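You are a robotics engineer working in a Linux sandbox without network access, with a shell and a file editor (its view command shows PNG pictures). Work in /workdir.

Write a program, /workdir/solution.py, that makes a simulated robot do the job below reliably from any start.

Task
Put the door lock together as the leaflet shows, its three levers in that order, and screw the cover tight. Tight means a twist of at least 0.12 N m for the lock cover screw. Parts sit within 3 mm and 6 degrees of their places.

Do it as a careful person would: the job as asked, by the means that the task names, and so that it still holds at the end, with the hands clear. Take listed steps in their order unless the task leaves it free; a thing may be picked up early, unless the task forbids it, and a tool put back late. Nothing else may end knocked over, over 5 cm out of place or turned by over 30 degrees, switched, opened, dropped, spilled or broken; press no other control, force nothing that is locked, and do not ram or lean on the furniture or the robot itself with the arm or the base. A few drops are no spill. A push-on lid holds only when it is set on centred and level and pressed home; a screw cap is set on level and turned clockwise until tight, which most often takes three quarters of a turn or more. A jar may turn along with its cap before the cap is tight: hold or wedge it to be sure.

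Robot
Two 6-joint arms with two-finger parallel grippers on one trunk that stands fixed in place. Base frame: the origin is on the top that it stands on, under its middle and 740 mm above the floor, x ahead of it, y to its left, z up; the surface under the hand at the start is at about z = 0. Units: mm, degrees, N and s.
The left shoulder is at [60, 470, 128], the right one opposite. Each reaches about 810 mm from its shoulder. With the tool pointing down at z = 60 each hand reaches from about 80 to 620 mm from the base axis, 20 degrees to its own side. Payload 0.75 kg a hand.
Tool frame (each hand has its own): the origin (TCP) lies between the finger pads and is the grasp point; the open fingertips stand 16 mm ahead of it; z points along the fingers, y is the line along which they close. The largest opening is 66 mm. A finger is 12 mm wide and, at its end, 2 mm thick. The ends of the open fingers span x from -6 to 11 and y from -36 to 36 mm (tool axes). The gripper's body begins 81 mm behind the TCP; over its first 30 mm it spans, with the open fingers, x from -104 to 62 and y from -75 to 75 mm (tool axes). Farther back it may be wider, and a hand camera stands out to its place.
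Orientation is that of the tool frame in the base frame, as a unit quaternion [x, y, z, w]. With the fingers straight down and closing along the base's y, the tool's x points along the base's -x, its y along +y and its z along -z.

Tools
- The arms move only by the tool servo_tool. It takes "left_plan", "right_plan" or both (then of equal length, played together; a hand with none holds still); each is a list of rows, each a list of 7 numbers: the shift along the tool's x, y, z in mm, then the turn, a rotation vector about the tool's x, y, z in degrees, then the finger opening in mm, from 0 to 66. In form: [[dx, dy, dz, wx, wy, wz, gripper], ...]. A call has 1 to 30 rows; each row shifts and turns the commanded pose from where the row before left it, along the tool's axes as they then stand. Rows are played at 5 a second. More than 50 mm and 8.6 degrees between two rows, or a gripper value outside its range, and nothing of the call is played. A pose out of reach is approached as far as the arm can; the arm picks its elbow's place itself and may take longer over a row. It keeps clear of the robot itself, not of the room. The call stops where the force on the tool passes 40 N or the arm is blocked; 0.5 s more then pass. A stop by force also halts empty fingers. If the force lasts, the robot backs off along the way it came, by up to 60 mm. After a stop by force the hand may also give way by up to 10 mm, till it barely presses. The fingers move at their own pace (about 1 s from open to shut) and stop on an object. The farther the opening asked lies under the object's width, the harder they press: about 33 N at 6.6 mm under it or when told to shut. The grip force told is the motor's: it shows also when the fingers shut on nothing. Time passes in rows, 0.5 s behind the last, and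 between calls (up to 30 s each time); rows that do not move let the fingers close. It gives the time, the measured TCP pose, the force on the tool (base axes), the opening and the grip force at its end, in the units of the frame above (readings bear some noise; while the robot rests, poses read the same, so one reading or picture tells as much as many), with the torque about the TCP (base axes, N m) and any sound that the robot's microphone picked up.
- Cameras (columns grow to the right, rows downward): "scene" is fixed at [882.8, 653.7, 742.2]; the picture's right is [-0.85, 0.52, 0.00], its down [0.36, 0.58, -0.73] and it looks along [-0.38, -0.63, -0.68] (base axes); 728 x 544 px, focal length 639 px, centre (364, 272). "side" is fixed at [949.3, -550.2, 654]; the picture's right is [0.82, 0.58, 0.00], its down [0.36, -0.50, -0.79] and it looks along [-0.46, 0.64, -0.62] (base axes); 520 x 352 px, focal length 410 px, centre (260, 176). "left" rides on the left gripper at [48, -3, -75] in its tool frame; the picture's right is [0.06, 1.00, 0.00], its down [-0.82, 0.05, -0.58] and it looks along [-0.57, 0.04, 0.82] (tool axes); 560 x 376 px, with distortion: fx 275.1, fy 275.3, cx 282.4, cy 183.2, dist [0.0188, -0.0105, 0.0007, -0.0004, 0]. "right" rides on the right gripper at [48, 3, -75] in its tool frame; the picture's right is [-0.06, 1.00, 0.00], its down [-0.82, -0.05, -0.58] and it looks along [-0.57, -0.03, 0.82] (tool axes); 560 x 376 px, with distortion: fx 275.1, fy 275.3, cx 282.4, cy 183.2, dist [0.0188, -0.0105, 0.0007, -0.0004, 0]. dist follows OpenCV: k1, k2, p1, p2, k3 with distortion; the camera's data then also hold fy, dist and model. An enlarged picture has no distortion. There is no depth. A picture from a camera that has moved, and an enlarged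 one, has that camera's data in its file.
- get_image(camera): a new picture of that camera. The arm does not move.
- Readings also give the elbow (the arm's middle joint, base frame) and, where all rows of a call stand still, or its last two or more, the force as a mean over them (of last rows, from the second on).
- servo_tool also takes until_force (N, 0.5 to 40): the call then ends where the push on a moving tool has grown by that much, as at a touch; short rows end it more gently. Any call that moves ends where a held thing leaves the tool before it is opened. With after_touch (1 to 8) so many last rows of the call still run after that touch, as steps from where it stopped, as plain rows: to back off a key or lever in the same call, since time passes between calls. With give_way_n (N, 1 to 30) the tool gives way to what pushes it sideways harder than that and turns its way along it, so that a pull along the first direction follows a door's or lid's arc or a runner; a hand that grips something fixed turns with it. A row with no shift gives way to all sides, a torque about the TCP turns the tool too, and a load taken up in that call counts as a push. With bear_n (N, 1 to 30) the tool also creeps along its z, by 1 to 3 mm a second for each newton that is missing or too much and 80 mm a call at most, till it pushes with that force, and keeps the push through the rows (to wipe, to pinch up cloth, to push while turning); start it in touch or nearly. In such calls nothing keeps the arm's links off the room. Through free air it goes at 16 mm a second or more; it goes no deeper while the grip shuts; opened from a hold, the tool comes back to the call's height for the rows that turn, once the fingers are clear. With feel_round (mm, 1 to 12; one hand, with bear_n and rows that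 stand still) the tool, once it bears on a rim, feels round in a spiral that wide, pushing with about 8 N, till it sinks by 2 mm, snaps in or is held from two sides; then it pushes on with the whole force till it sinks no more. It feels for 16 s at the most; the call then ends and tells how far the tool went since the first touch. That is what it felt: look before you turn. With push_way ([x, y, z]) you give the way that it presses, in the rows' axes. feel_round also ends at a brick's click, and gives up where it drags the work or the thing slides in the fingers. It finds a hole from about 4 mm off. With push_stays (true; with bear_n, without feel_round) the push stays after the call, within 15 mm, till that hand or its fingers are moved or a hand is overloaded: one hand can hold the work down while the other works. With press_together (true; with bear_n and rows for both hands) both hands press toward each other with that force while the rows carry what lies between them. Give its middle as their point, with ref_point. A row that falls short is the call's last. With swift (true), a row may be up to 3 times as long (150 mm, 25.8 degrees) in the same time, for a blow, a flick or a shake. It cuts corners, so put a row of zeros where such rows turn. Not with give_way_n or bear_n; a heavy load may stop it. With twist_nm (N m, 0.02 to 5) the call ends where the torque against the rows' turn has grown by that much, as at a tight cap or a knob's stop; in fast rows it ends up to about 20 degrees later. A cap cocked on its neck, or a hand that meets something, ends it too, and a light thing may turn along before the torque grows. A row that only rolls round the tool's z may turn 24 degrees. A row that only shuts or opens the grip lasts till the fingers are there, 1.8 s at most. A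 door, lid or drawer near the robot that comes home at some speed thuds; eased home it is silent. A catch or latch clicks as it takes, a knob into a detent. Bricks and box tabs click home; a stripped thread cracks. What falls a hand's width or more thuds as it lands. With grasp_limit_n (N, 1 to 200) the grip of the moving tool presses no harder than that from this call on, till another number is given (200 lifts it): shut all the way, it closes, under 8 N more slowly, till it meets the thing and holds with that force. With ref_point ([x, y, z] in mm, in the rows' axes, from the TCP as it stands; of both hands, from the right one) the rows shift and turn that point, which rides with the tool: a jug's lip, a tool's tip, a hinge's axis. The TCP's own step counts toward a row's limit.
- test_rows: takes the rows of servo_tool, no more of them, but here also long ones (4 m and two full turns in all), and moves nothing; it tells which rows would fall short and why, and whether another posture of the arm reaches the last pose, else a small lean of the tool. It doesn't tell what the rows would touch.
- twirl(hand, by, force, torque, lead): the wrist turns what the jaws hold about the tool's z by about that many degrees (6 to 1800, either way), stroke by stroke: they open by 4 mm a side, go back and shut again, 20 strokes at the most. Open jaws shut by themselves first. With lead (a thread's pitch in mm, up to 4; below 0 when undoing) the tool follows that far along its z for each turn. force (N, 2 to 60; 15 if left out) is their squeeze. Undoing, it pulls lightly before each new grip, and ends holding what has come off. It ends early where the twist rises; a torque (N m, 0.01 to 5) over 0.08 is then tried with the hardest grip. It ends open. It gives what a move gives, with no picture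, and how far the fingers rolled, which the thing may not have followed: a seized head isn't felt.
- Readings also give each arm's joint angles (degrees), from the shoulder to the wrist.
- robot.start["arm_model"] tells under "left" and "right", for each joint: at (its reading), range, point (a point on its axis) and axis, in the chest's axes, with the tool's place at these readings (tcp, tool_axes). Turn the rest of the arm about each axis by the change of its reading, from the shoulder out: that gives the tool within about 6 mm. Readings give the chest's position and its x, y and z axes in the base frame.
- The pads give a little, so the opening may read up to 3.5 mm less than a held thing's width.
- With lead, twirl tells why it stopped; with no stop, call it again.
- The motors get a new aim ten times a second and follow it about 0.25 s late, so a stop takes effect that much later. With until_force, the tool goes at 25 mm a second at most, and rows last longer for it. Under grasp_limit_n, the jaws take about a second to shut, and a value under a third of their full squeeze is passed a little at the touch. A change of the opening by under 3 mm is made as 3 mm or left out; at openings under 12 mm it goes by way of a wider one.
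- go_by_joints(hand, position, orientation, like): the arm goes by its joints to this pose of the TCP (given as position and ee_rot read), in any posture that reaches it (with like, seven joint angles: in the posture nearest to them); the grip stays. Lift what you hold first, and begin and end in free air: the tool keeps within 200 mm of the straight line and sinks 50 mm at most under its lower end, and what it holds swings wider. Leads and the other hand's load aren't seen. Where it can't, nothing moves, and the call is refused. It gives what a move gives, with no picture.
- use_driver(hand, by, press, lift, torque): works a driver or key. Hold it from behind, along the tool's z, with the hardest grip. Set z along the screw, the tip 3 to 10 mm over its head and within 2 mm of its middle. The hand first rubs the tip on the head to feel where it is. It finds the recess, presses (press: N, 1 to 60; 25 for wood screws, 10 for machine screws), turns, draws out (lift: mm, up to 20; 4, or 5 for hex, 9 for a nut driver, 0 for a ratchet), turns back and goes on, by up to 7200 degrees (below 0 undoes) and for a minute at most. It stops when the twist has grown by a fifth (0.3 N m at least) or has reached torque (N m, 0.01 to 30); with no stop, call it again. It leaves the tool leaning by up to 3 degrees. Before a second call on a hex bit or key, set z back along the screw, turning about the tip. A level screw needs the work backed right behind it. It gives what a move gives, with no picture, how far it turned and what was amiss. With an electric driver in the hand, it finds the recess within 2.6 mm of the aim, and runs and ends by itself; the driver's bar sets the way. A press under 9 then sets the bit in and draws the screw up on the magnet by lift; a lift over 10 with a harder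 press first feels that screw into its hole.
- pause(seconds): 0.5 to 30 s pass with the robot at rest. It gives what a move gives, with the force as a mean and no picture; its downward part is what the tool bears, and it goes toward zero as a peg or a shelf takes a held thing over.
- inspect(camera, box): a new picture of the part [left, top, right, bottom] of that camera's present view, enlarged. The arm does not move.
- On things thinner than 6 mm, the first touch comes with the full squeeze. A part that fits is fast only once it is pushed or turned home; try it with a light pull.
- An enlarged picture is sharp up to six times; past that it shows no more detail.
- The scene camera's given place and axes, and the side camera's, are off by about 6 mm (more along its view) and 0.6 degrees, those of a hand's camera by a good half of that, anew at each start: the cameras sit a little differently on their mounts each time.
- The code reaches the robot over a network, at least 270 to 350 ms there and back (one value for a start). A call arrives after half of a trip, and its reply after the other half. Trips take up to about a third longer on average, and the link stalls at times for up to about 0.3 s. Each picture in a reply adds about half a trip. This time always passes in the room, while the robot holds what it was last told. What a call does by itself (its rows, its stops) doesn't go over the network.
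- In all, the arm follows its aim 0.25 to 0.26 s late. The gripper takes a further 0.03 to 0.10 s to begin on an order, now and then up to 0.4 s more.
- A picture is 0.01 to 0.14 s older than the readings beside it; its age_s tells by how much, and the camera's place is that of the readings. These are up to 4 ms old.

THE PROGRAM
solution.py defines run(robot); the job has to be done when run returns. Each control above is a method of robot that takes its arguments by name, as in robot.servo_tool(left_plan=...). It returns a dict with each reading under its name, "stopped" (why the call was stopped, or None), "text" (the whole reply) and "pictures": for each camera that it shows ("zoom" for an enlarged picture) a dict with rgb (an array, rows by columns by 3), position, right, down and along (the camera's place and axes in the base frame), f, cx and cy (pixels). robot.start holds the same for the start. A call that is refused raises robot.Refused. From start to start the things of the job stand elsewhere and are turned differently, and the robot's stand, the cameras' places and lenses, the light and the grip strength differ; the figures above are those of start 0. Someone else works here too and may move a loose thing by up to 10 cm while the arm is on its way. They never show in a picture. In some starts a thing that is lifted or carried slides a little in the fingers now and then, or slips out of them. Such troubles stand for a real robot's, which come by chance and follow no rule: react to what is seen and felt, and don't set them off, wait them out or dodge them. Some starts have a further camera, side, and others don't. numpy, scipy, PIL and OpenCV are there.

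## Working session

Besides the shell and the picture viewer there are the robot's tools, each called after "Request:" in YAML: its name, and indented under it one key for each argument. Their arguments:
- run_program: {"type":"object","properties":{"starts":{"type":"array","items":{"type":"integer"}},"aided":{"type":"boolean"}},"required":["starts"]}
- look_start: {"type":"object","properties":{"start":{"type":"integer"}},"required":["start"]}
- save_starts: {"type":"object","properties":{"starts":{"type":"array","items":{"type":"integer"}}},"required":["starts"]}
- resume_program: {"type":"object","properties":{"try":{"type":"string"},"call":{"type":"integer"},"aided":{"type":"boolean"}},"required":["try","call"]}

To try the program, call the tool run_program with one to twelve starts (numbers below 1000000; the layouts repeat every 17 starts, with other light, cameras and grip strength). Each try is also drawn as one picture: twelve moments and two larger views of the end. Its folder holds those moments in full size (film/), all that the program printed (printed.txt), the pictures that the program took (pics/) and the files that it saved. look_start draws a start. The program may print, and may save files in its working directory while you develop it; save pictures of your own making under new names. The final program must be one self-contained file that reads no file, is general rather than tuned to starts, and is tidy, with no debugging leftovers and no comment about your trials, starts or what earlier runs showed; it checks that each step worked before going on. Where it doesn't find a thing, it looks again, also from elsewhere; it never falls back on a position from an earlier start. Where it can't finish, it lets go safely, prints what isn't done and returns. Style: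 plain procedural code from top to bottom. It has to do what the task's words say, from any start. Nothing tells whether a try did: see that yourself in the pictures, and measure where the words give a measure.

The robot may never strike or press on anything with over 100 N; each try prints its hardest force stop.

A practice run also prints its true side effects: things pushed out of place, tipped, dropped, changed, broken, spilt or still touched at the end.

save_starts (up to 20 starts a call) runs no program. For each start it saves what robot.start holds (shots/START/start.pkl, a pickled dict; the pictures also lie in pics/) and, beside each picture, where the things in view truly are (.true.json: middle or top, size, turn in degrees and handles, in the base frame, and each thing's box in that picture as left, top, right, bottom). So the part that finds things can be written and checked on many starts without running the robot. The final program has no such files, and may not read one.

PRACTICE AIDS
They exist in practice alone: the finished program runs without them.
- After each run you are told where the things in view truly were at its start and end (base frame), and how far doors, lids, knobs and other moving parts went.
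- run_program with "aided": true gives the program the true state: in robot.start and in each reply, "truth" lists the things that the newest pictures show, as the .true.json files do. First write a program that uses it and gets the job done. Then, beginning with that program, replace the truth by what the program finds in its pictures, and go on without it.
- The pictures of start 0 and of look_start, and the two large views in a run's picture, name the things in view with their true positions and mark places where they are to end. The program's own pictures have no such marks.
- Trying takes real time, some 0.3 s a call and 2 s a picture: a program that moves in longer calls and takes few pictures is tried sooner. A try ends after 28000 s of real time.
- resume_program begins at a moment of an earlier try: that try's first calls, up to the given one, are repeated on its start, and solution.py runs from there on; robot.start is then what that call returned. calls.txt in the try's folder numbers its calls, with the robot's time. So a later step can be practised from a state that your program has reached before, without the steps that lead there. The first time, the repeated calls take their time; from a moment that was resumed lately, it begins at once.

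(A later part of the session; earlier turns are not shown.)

View /tmp/s_2602.png

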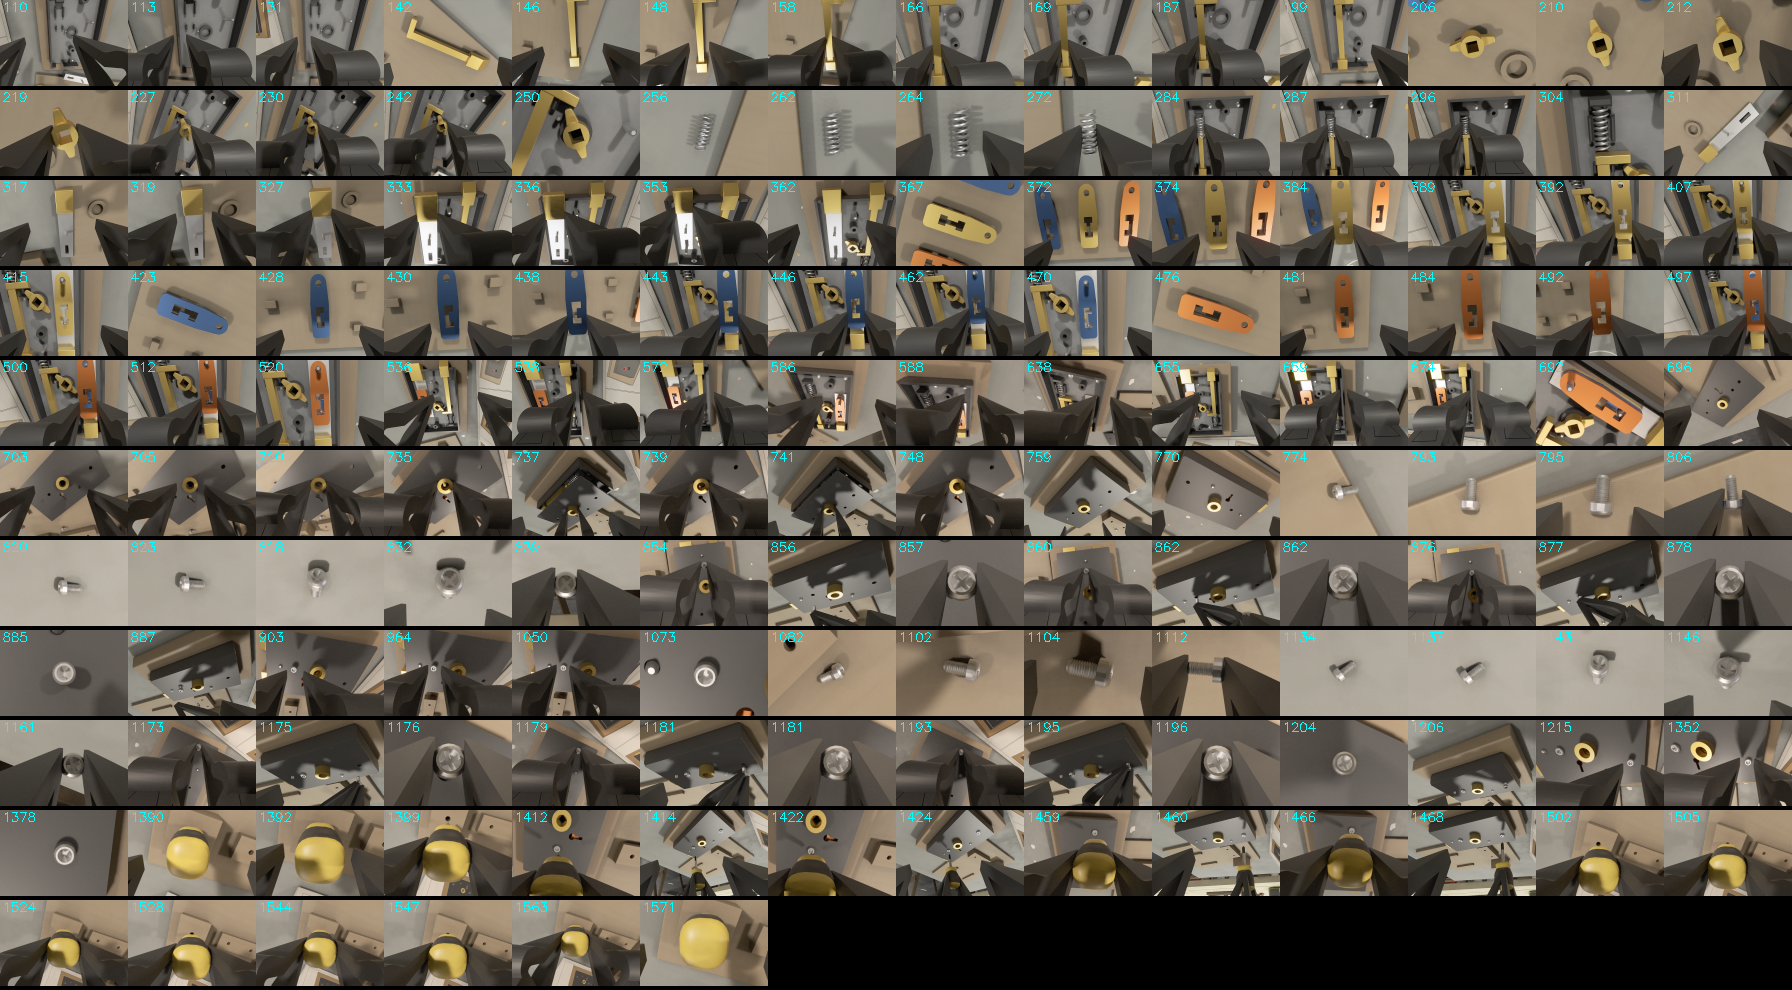

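View /tmp/s_9014.png

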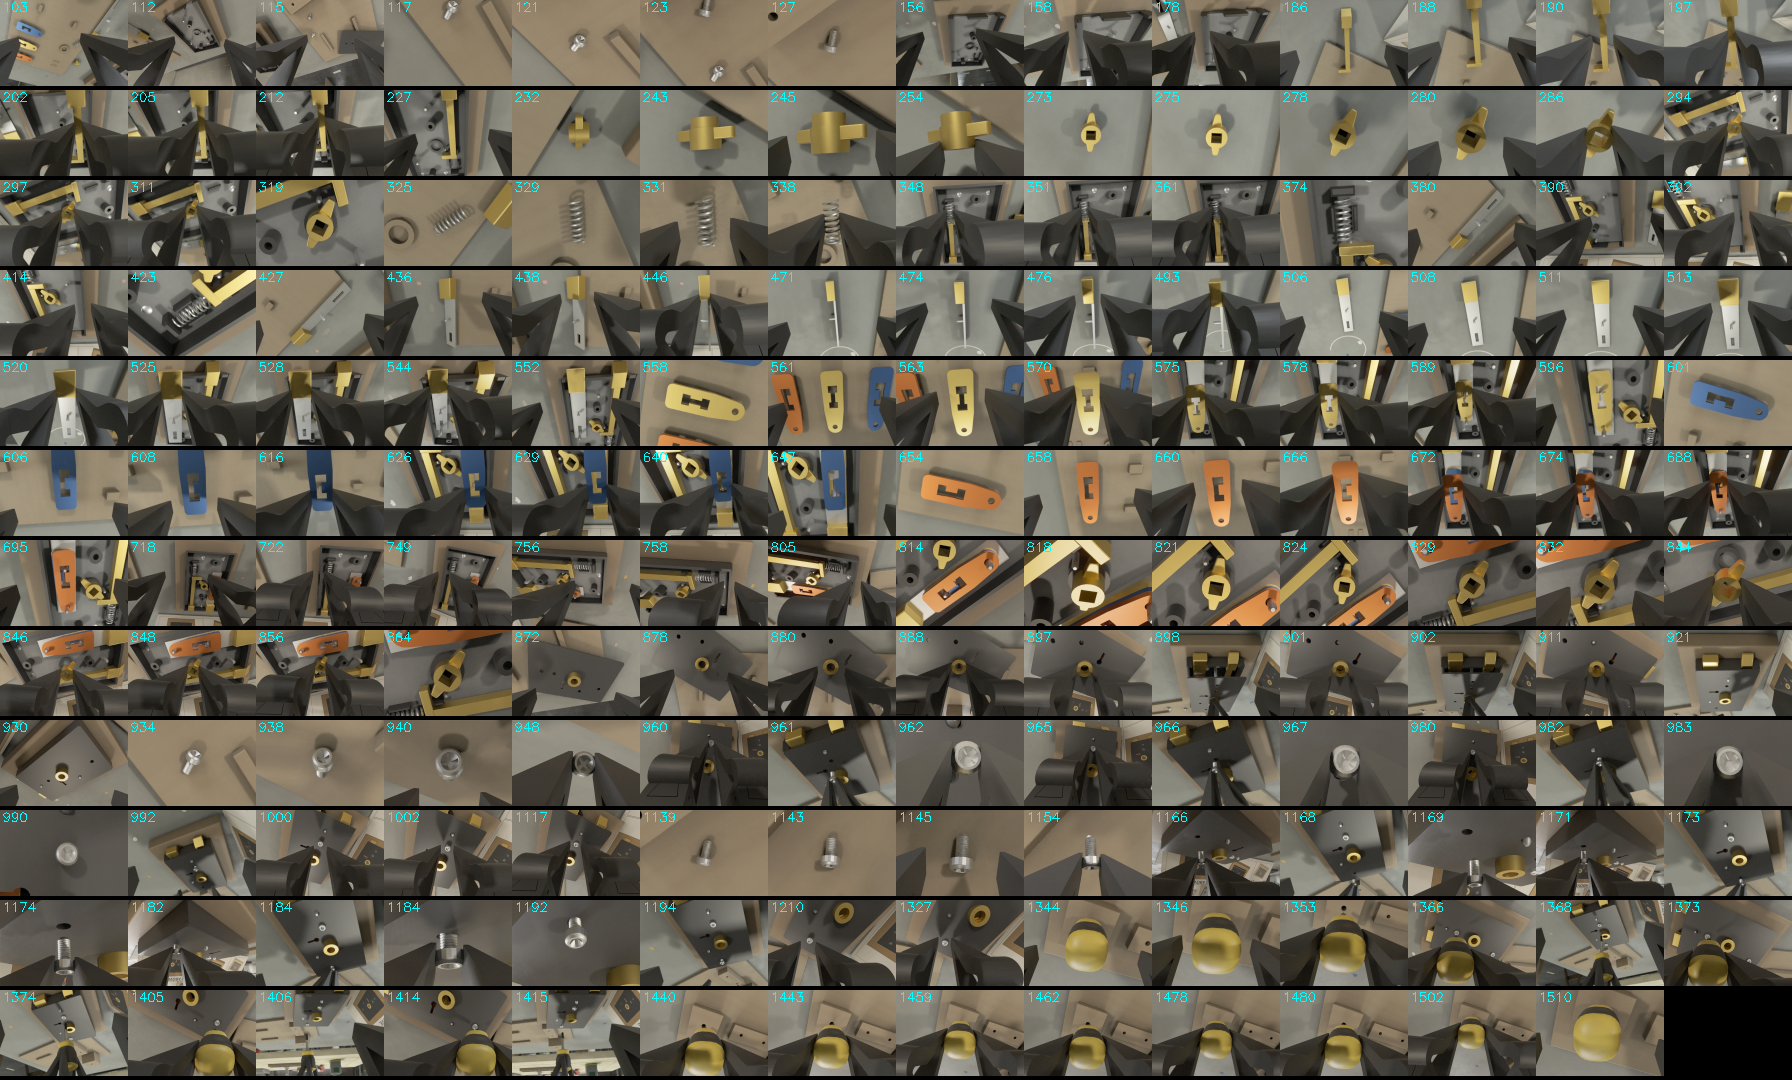

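View /tmp/s_28006.png

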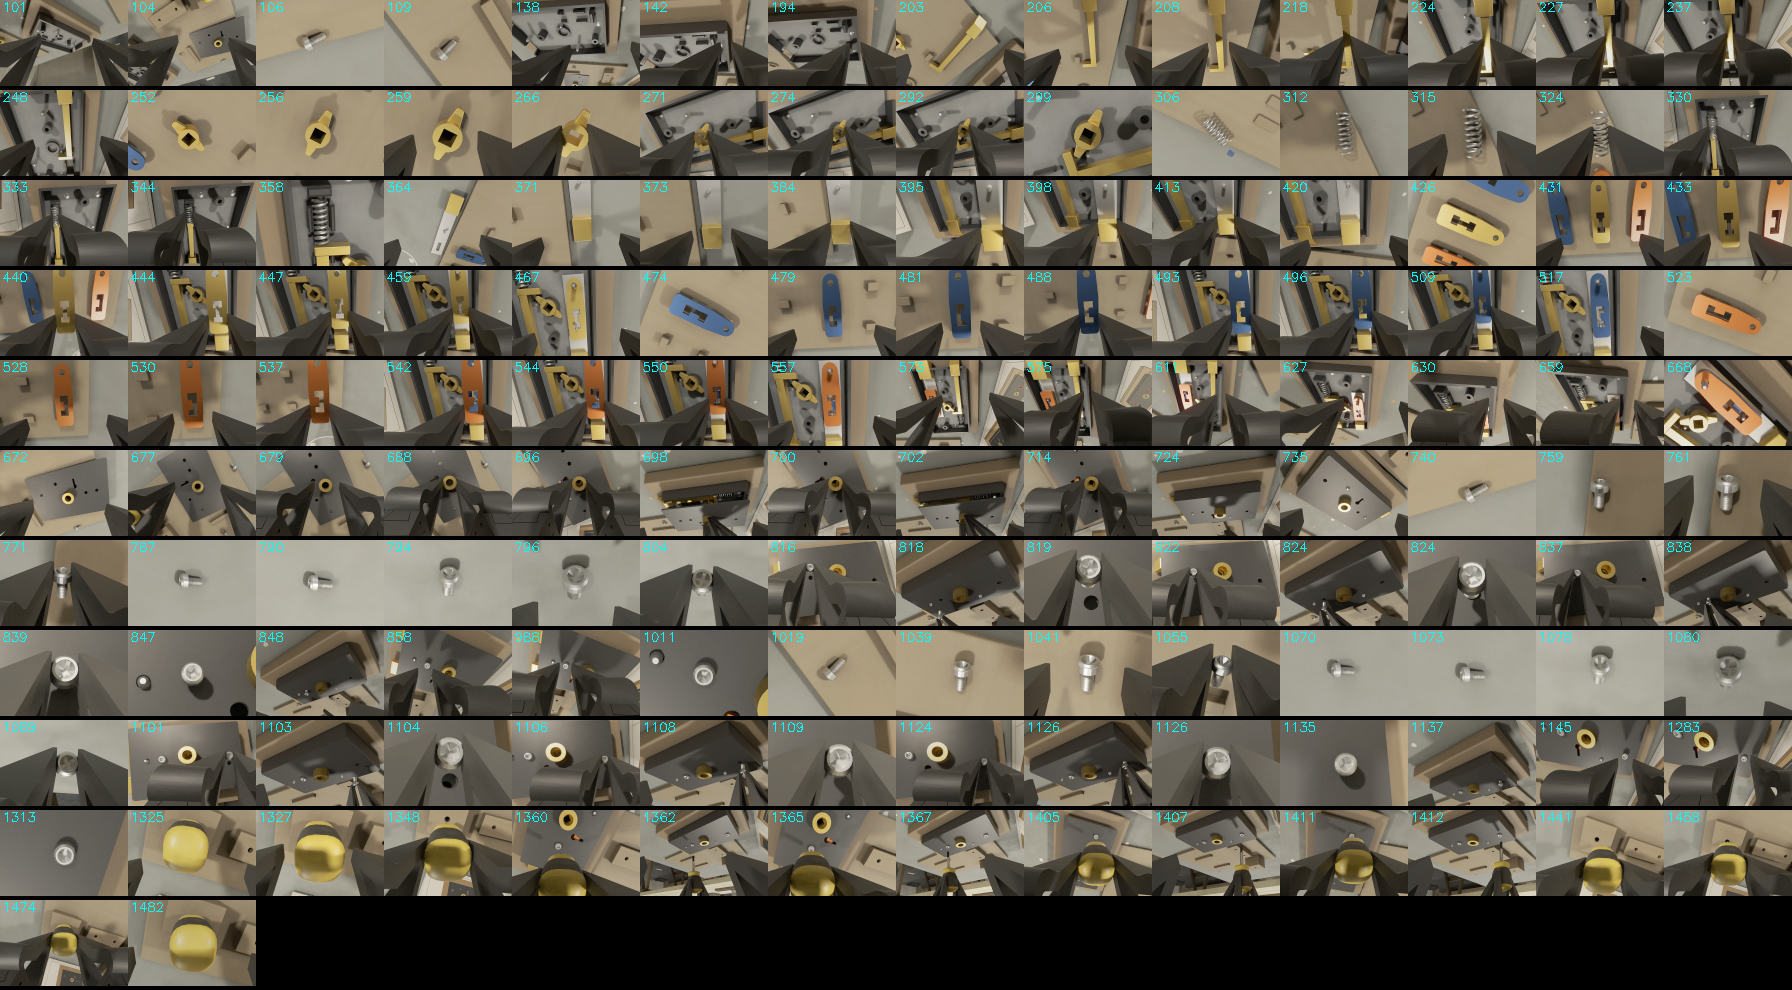

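View /tmp/s_47013.png

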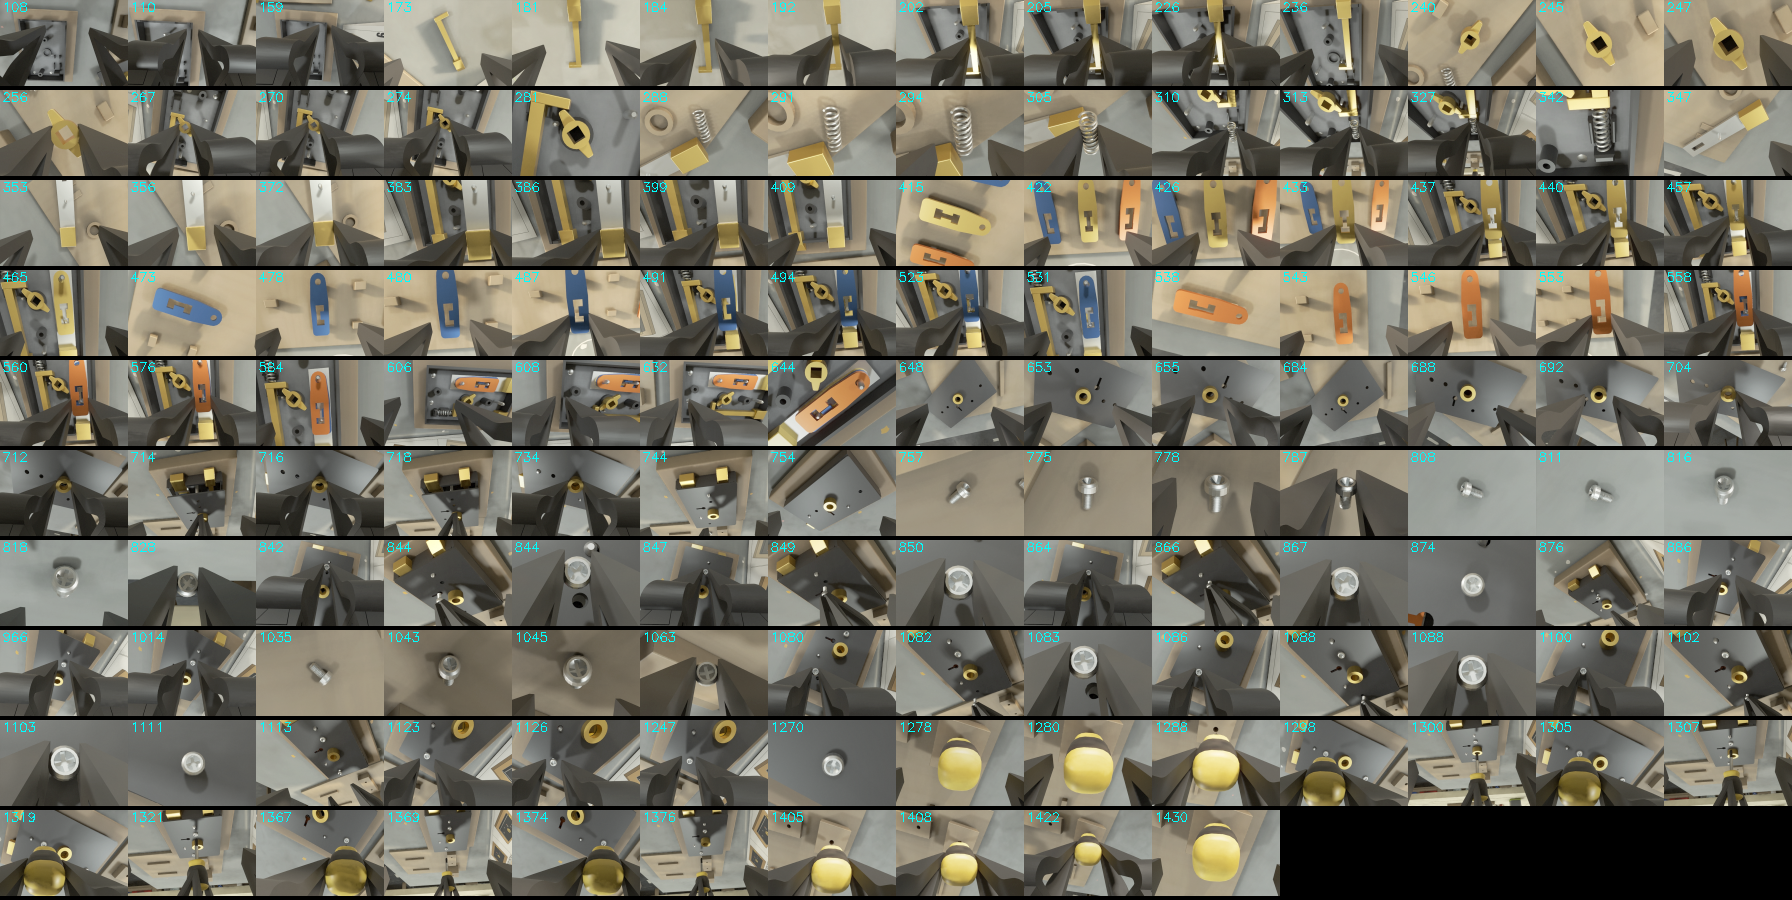

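View /tmp/s_83003.png

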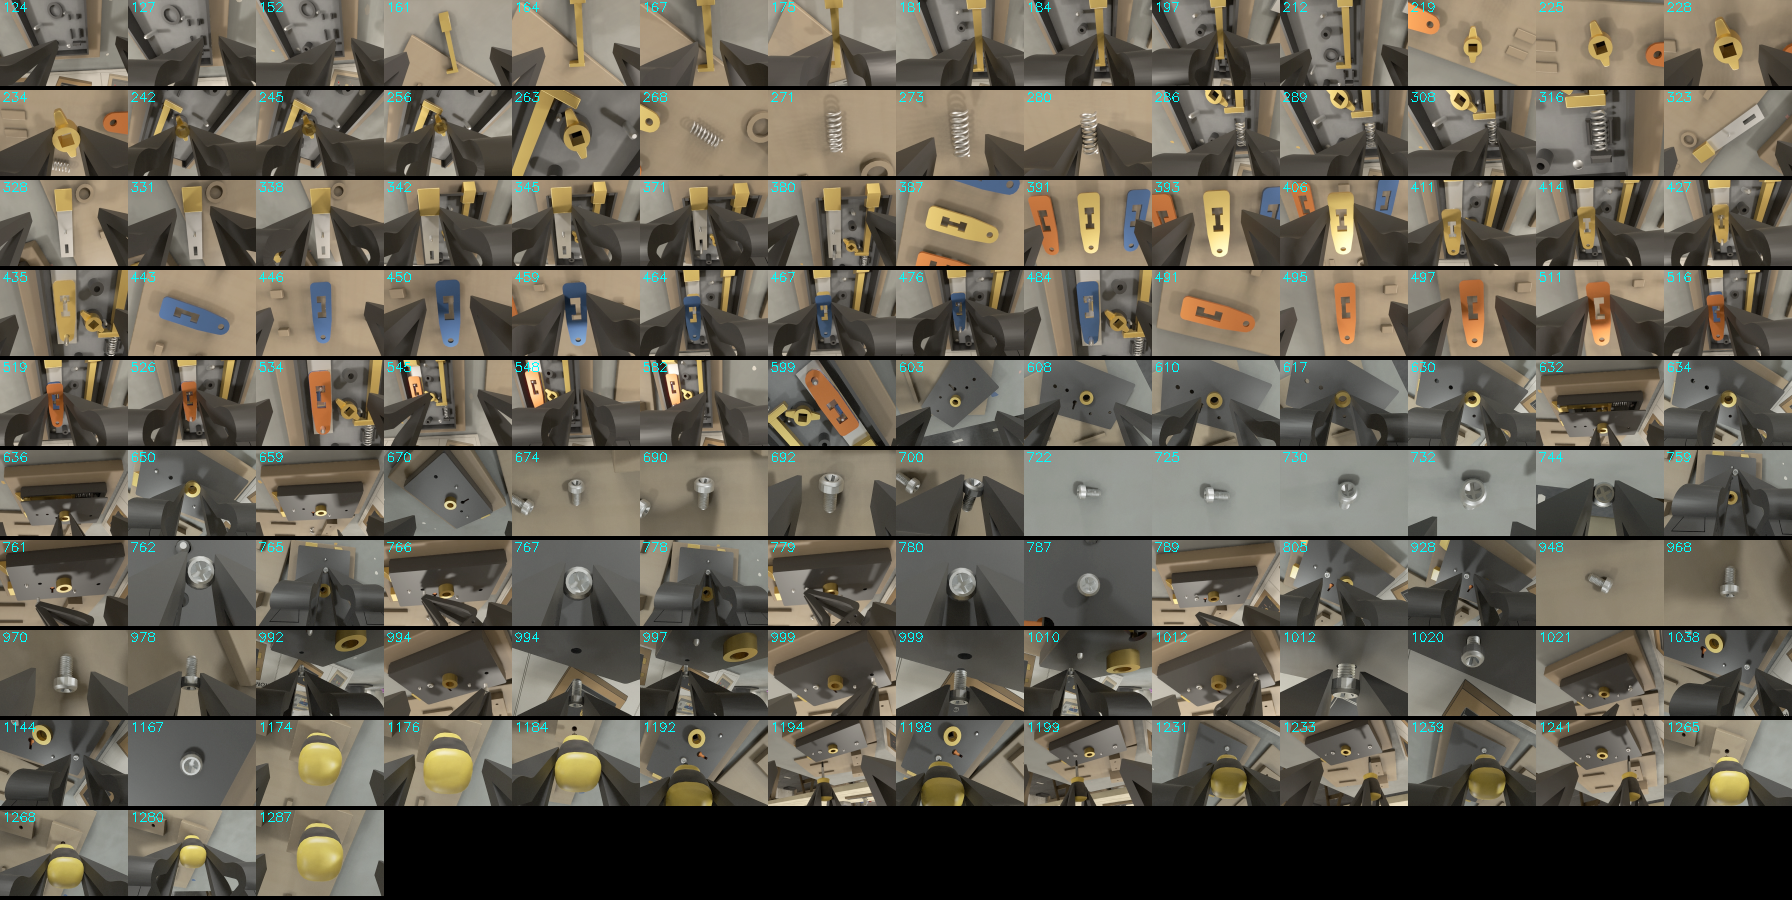

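View /tmp/s_260013.png

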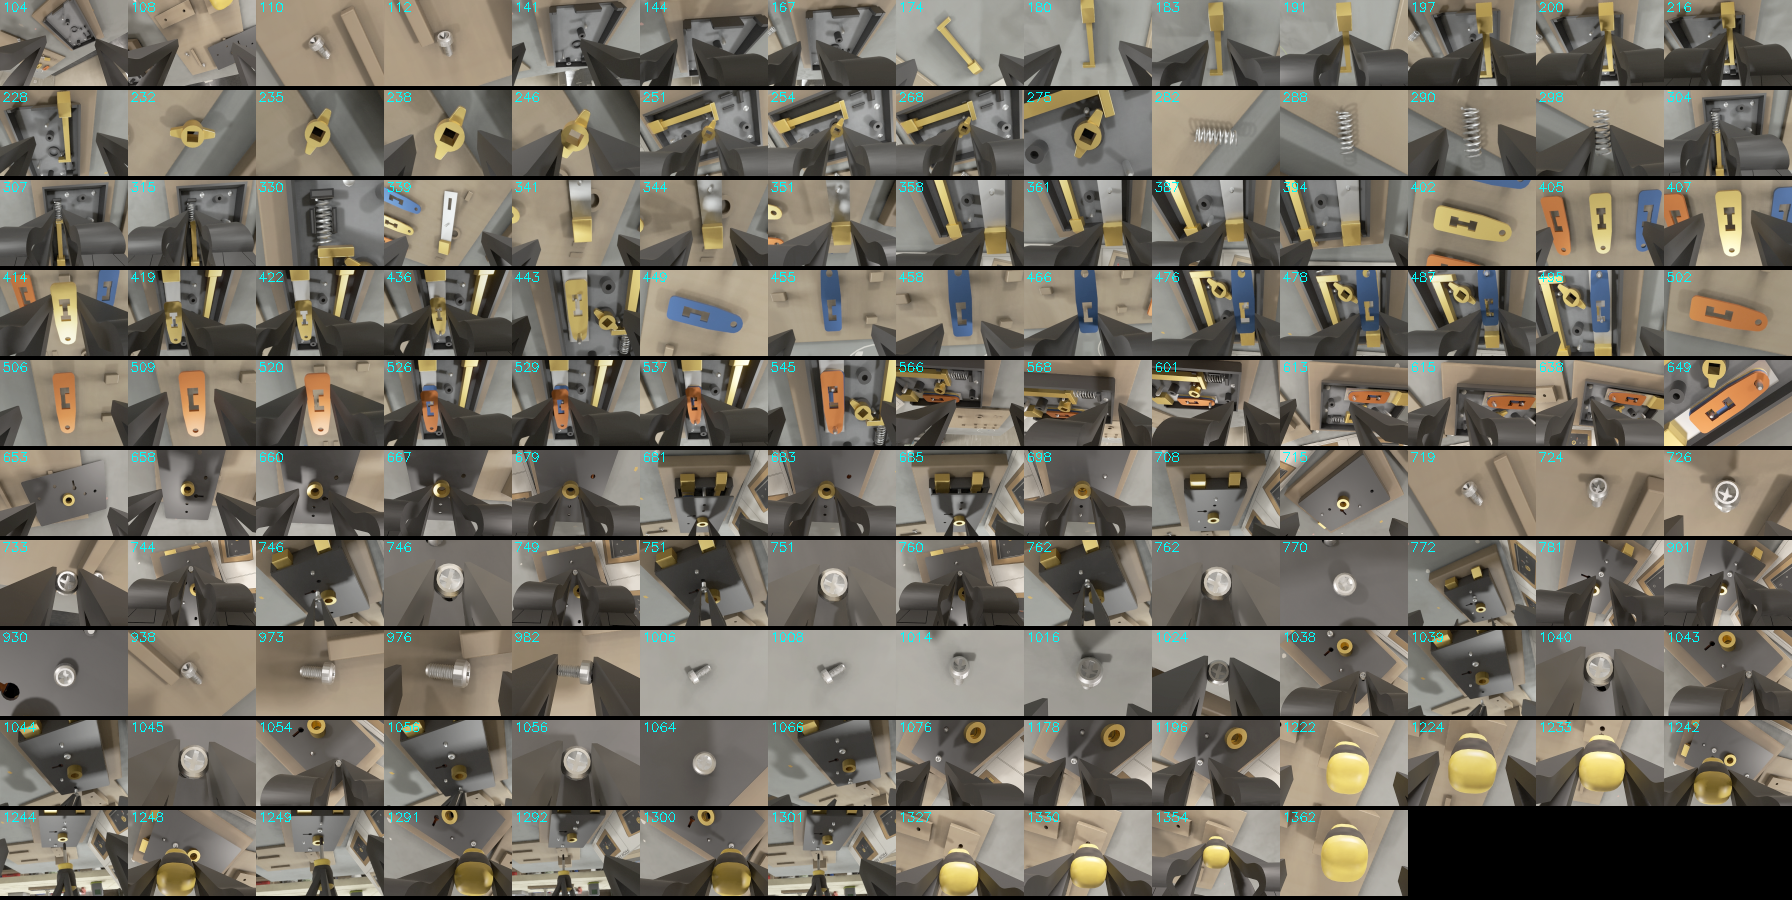

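View /tmp/s_505004.png

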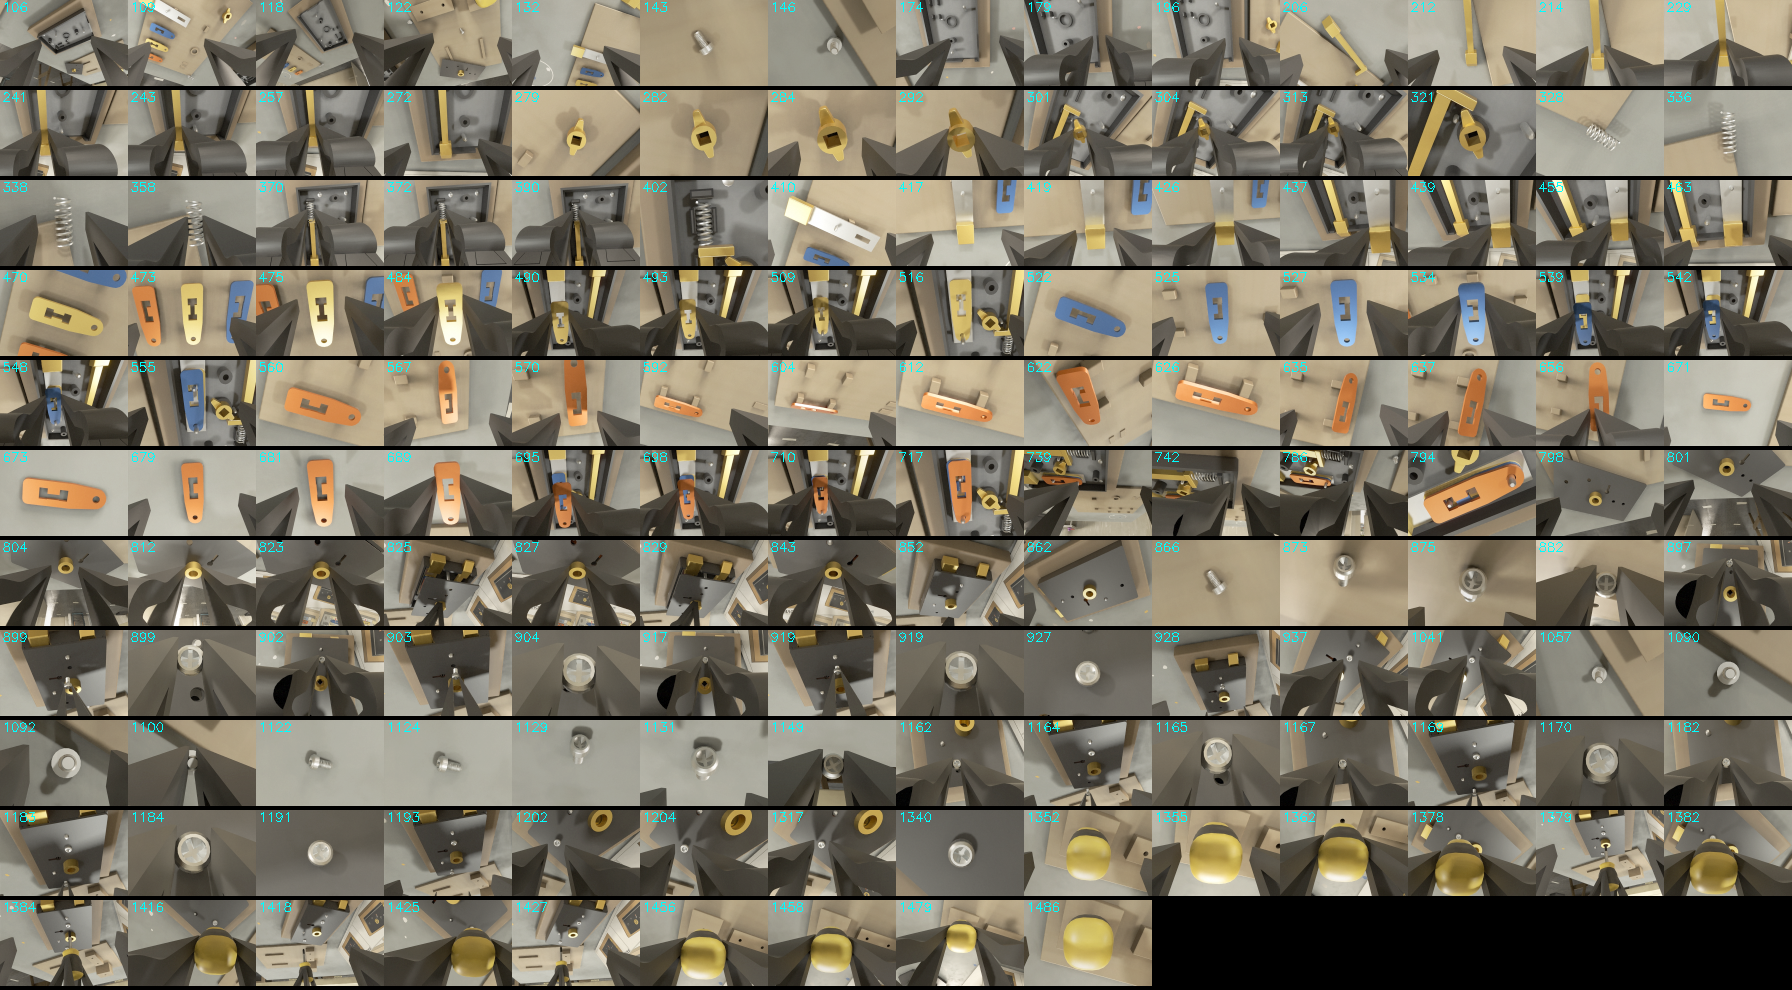

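View /tmp/s_730011.png

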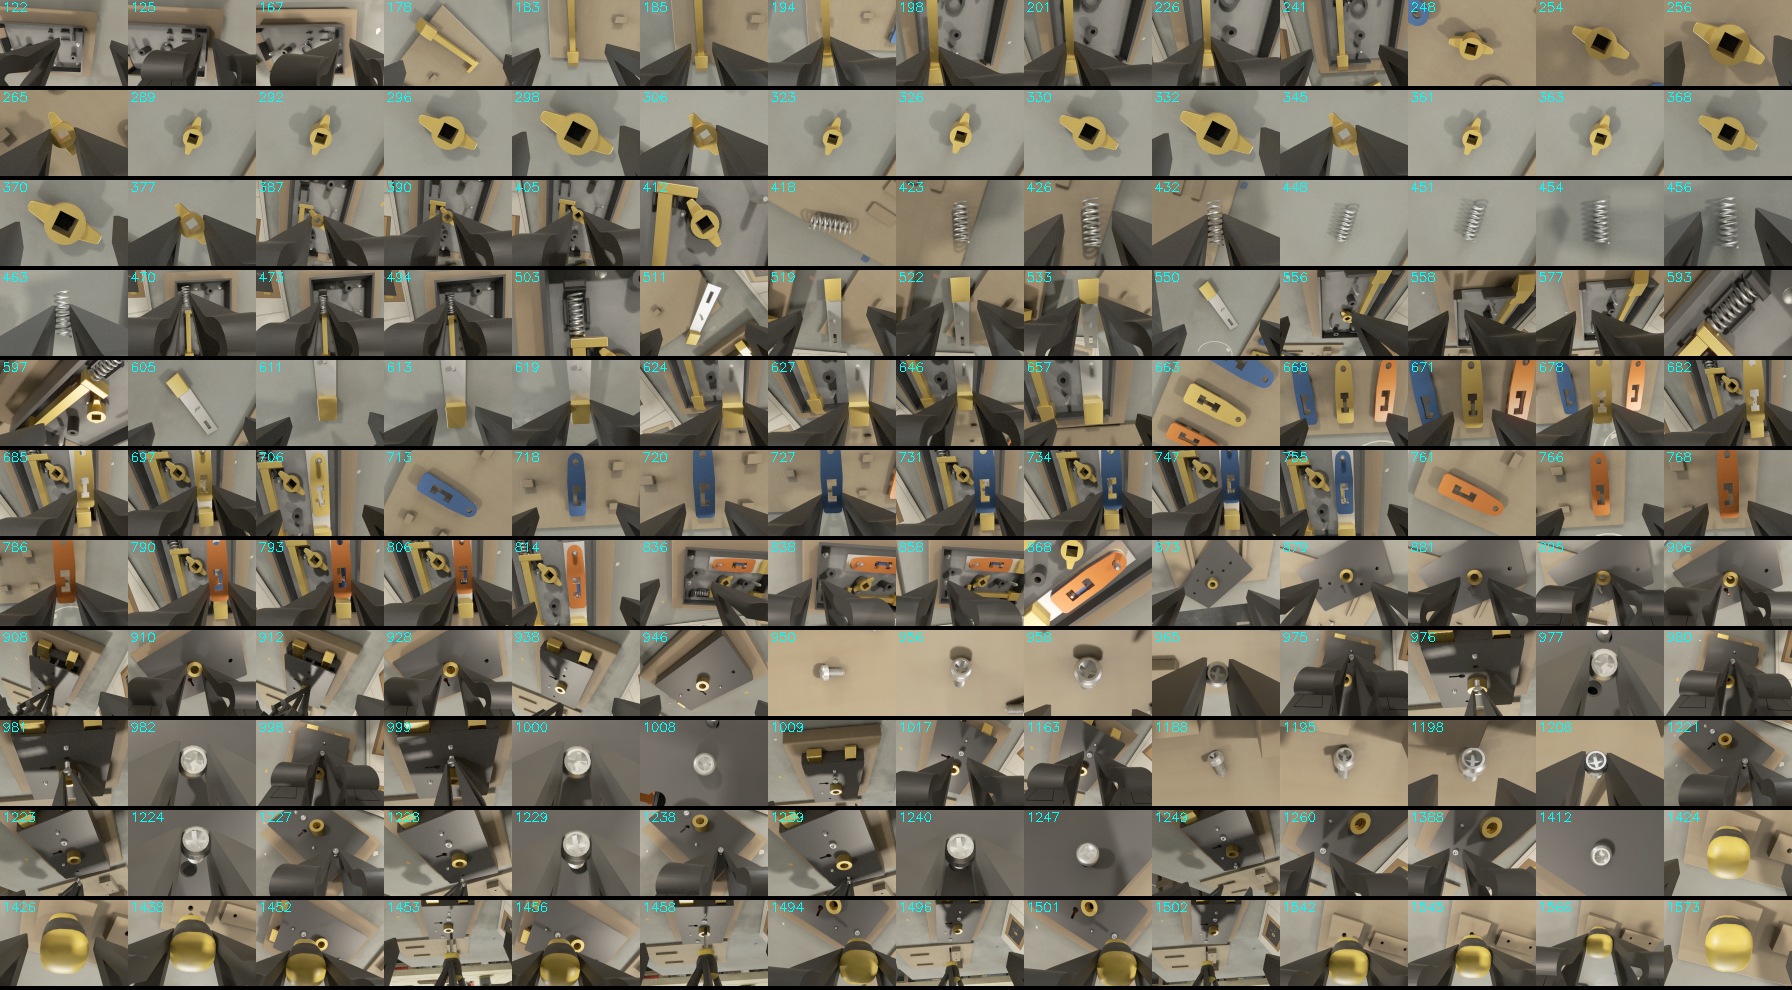

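View /tmp/s_960012.png

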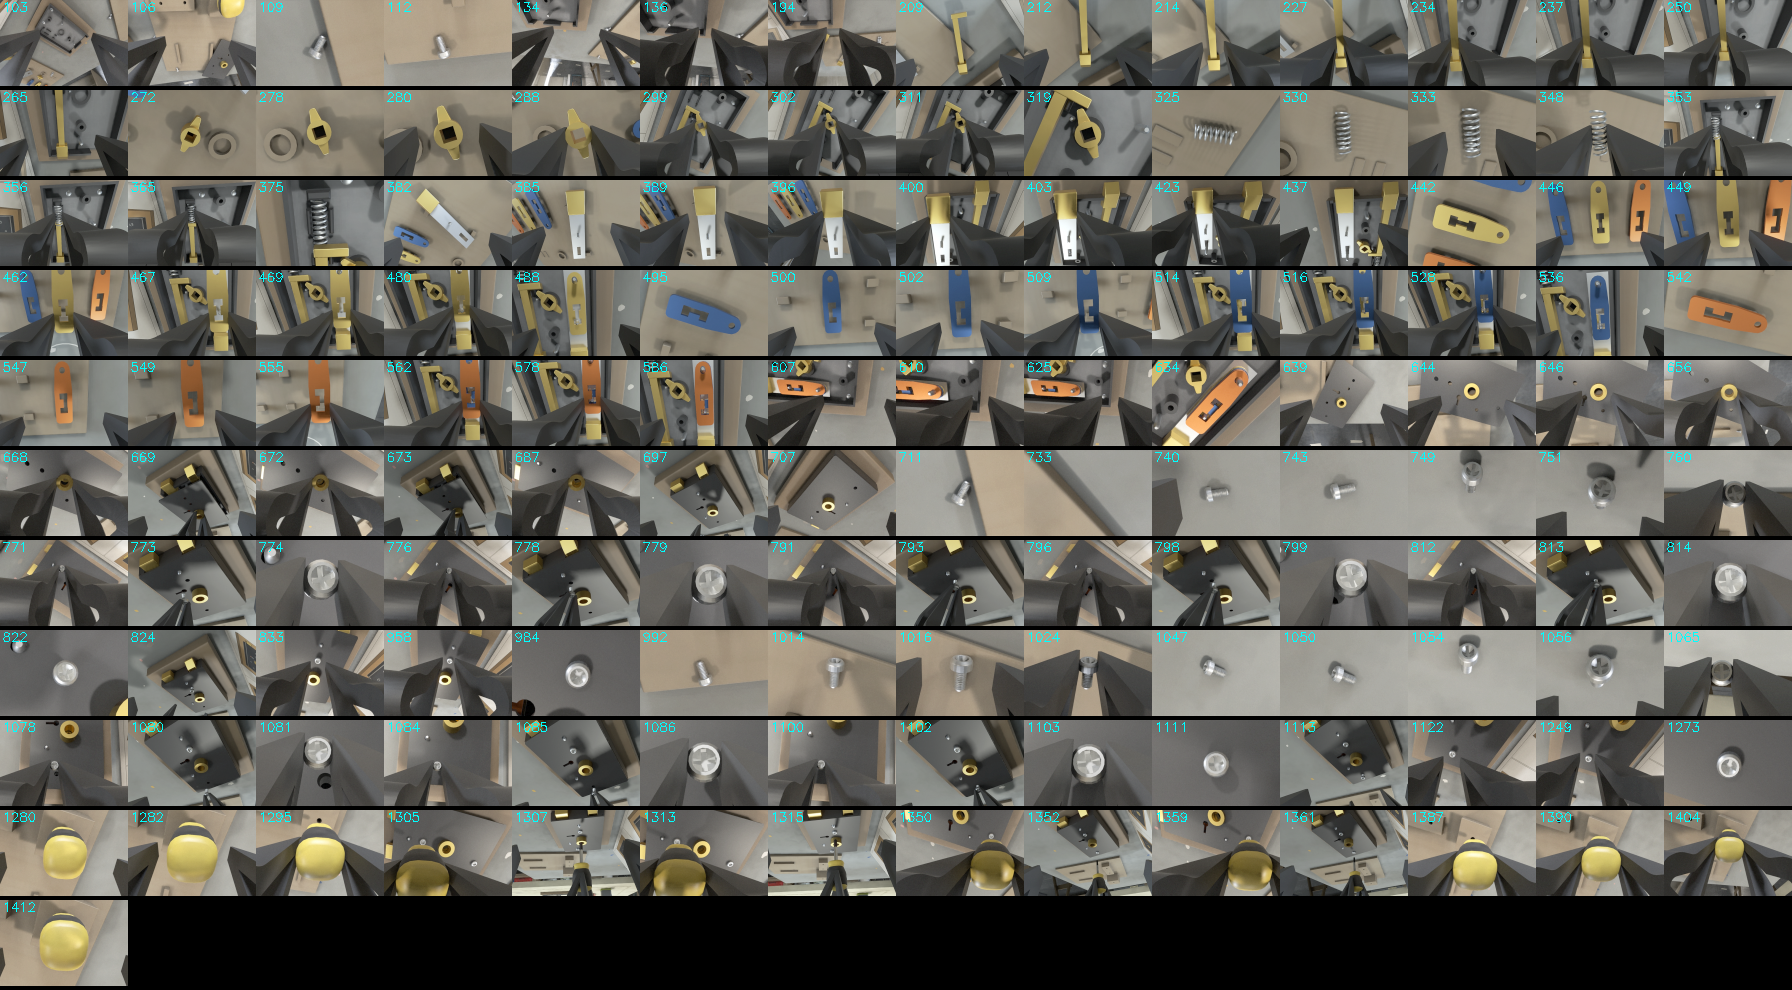

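View /tmp/s_tails.png

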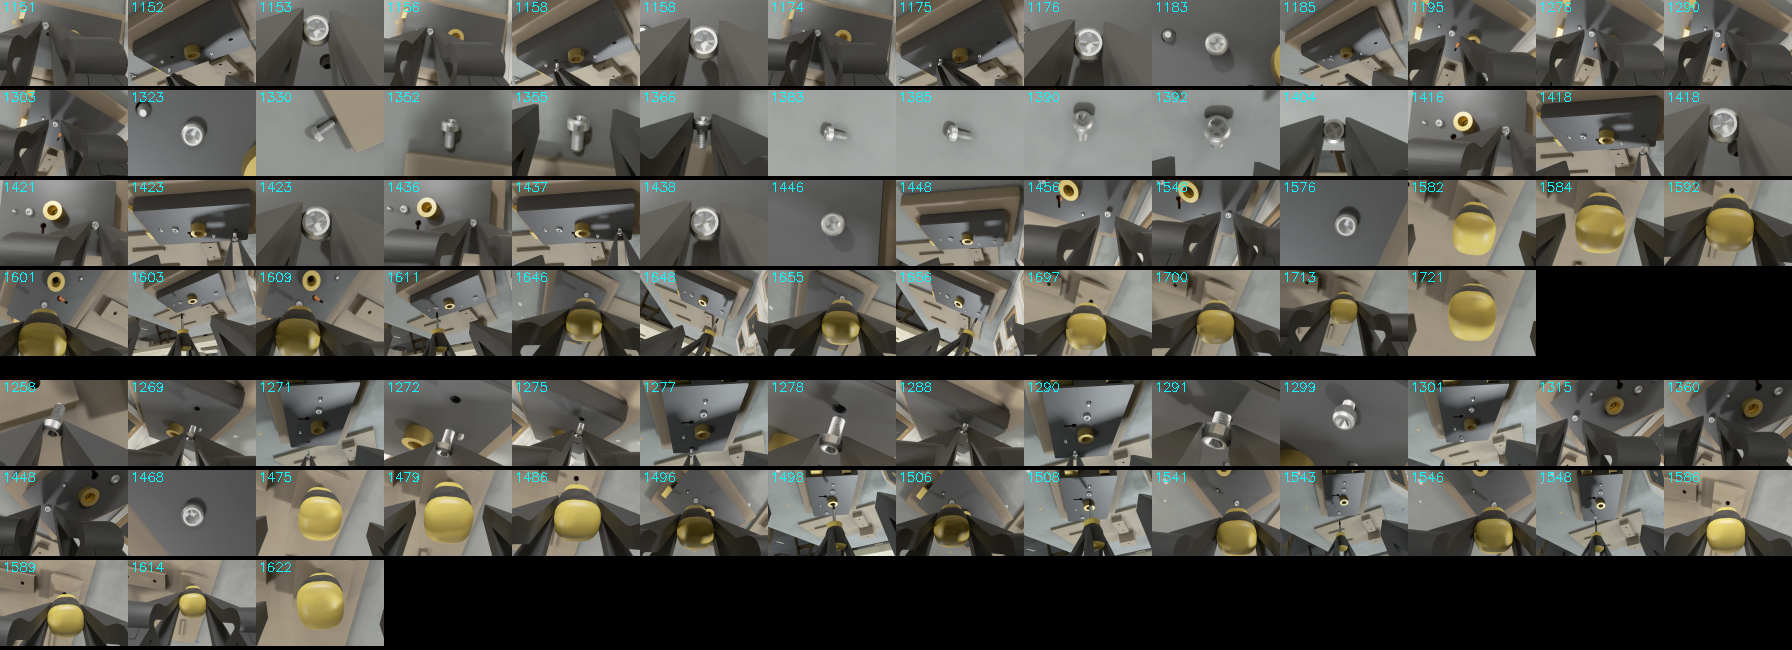

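```bash
cd /workdir && cmp solution.py runs/046_start1207/solution.py && cmp solution.py solution_046.py && python -m py_compile solution.py && echo ok; grep -nE "open\(|pickle|np\.load|imread|truth" solution.py; grep -E "^(import|from) " solution.py; grep -n "^TWIST\|TWIST =" solution.py; cat runs/046_*/printed.txt | wc -c
```

```text
ok
import contextlib
import functools
import itertools
import cv2
import numpy as np
from numpy.linalg import inv, norm
from scipy import ndimage
from scipy.spatial import ConvexHull
from scipy.spatial.distance import cdist
from scipy.spatial.transform import Rotation
2394:TWIST = 0.22              # N m read at the wrist: the 0.12 asked for, and the most that the wrist's own friction adds
0
```

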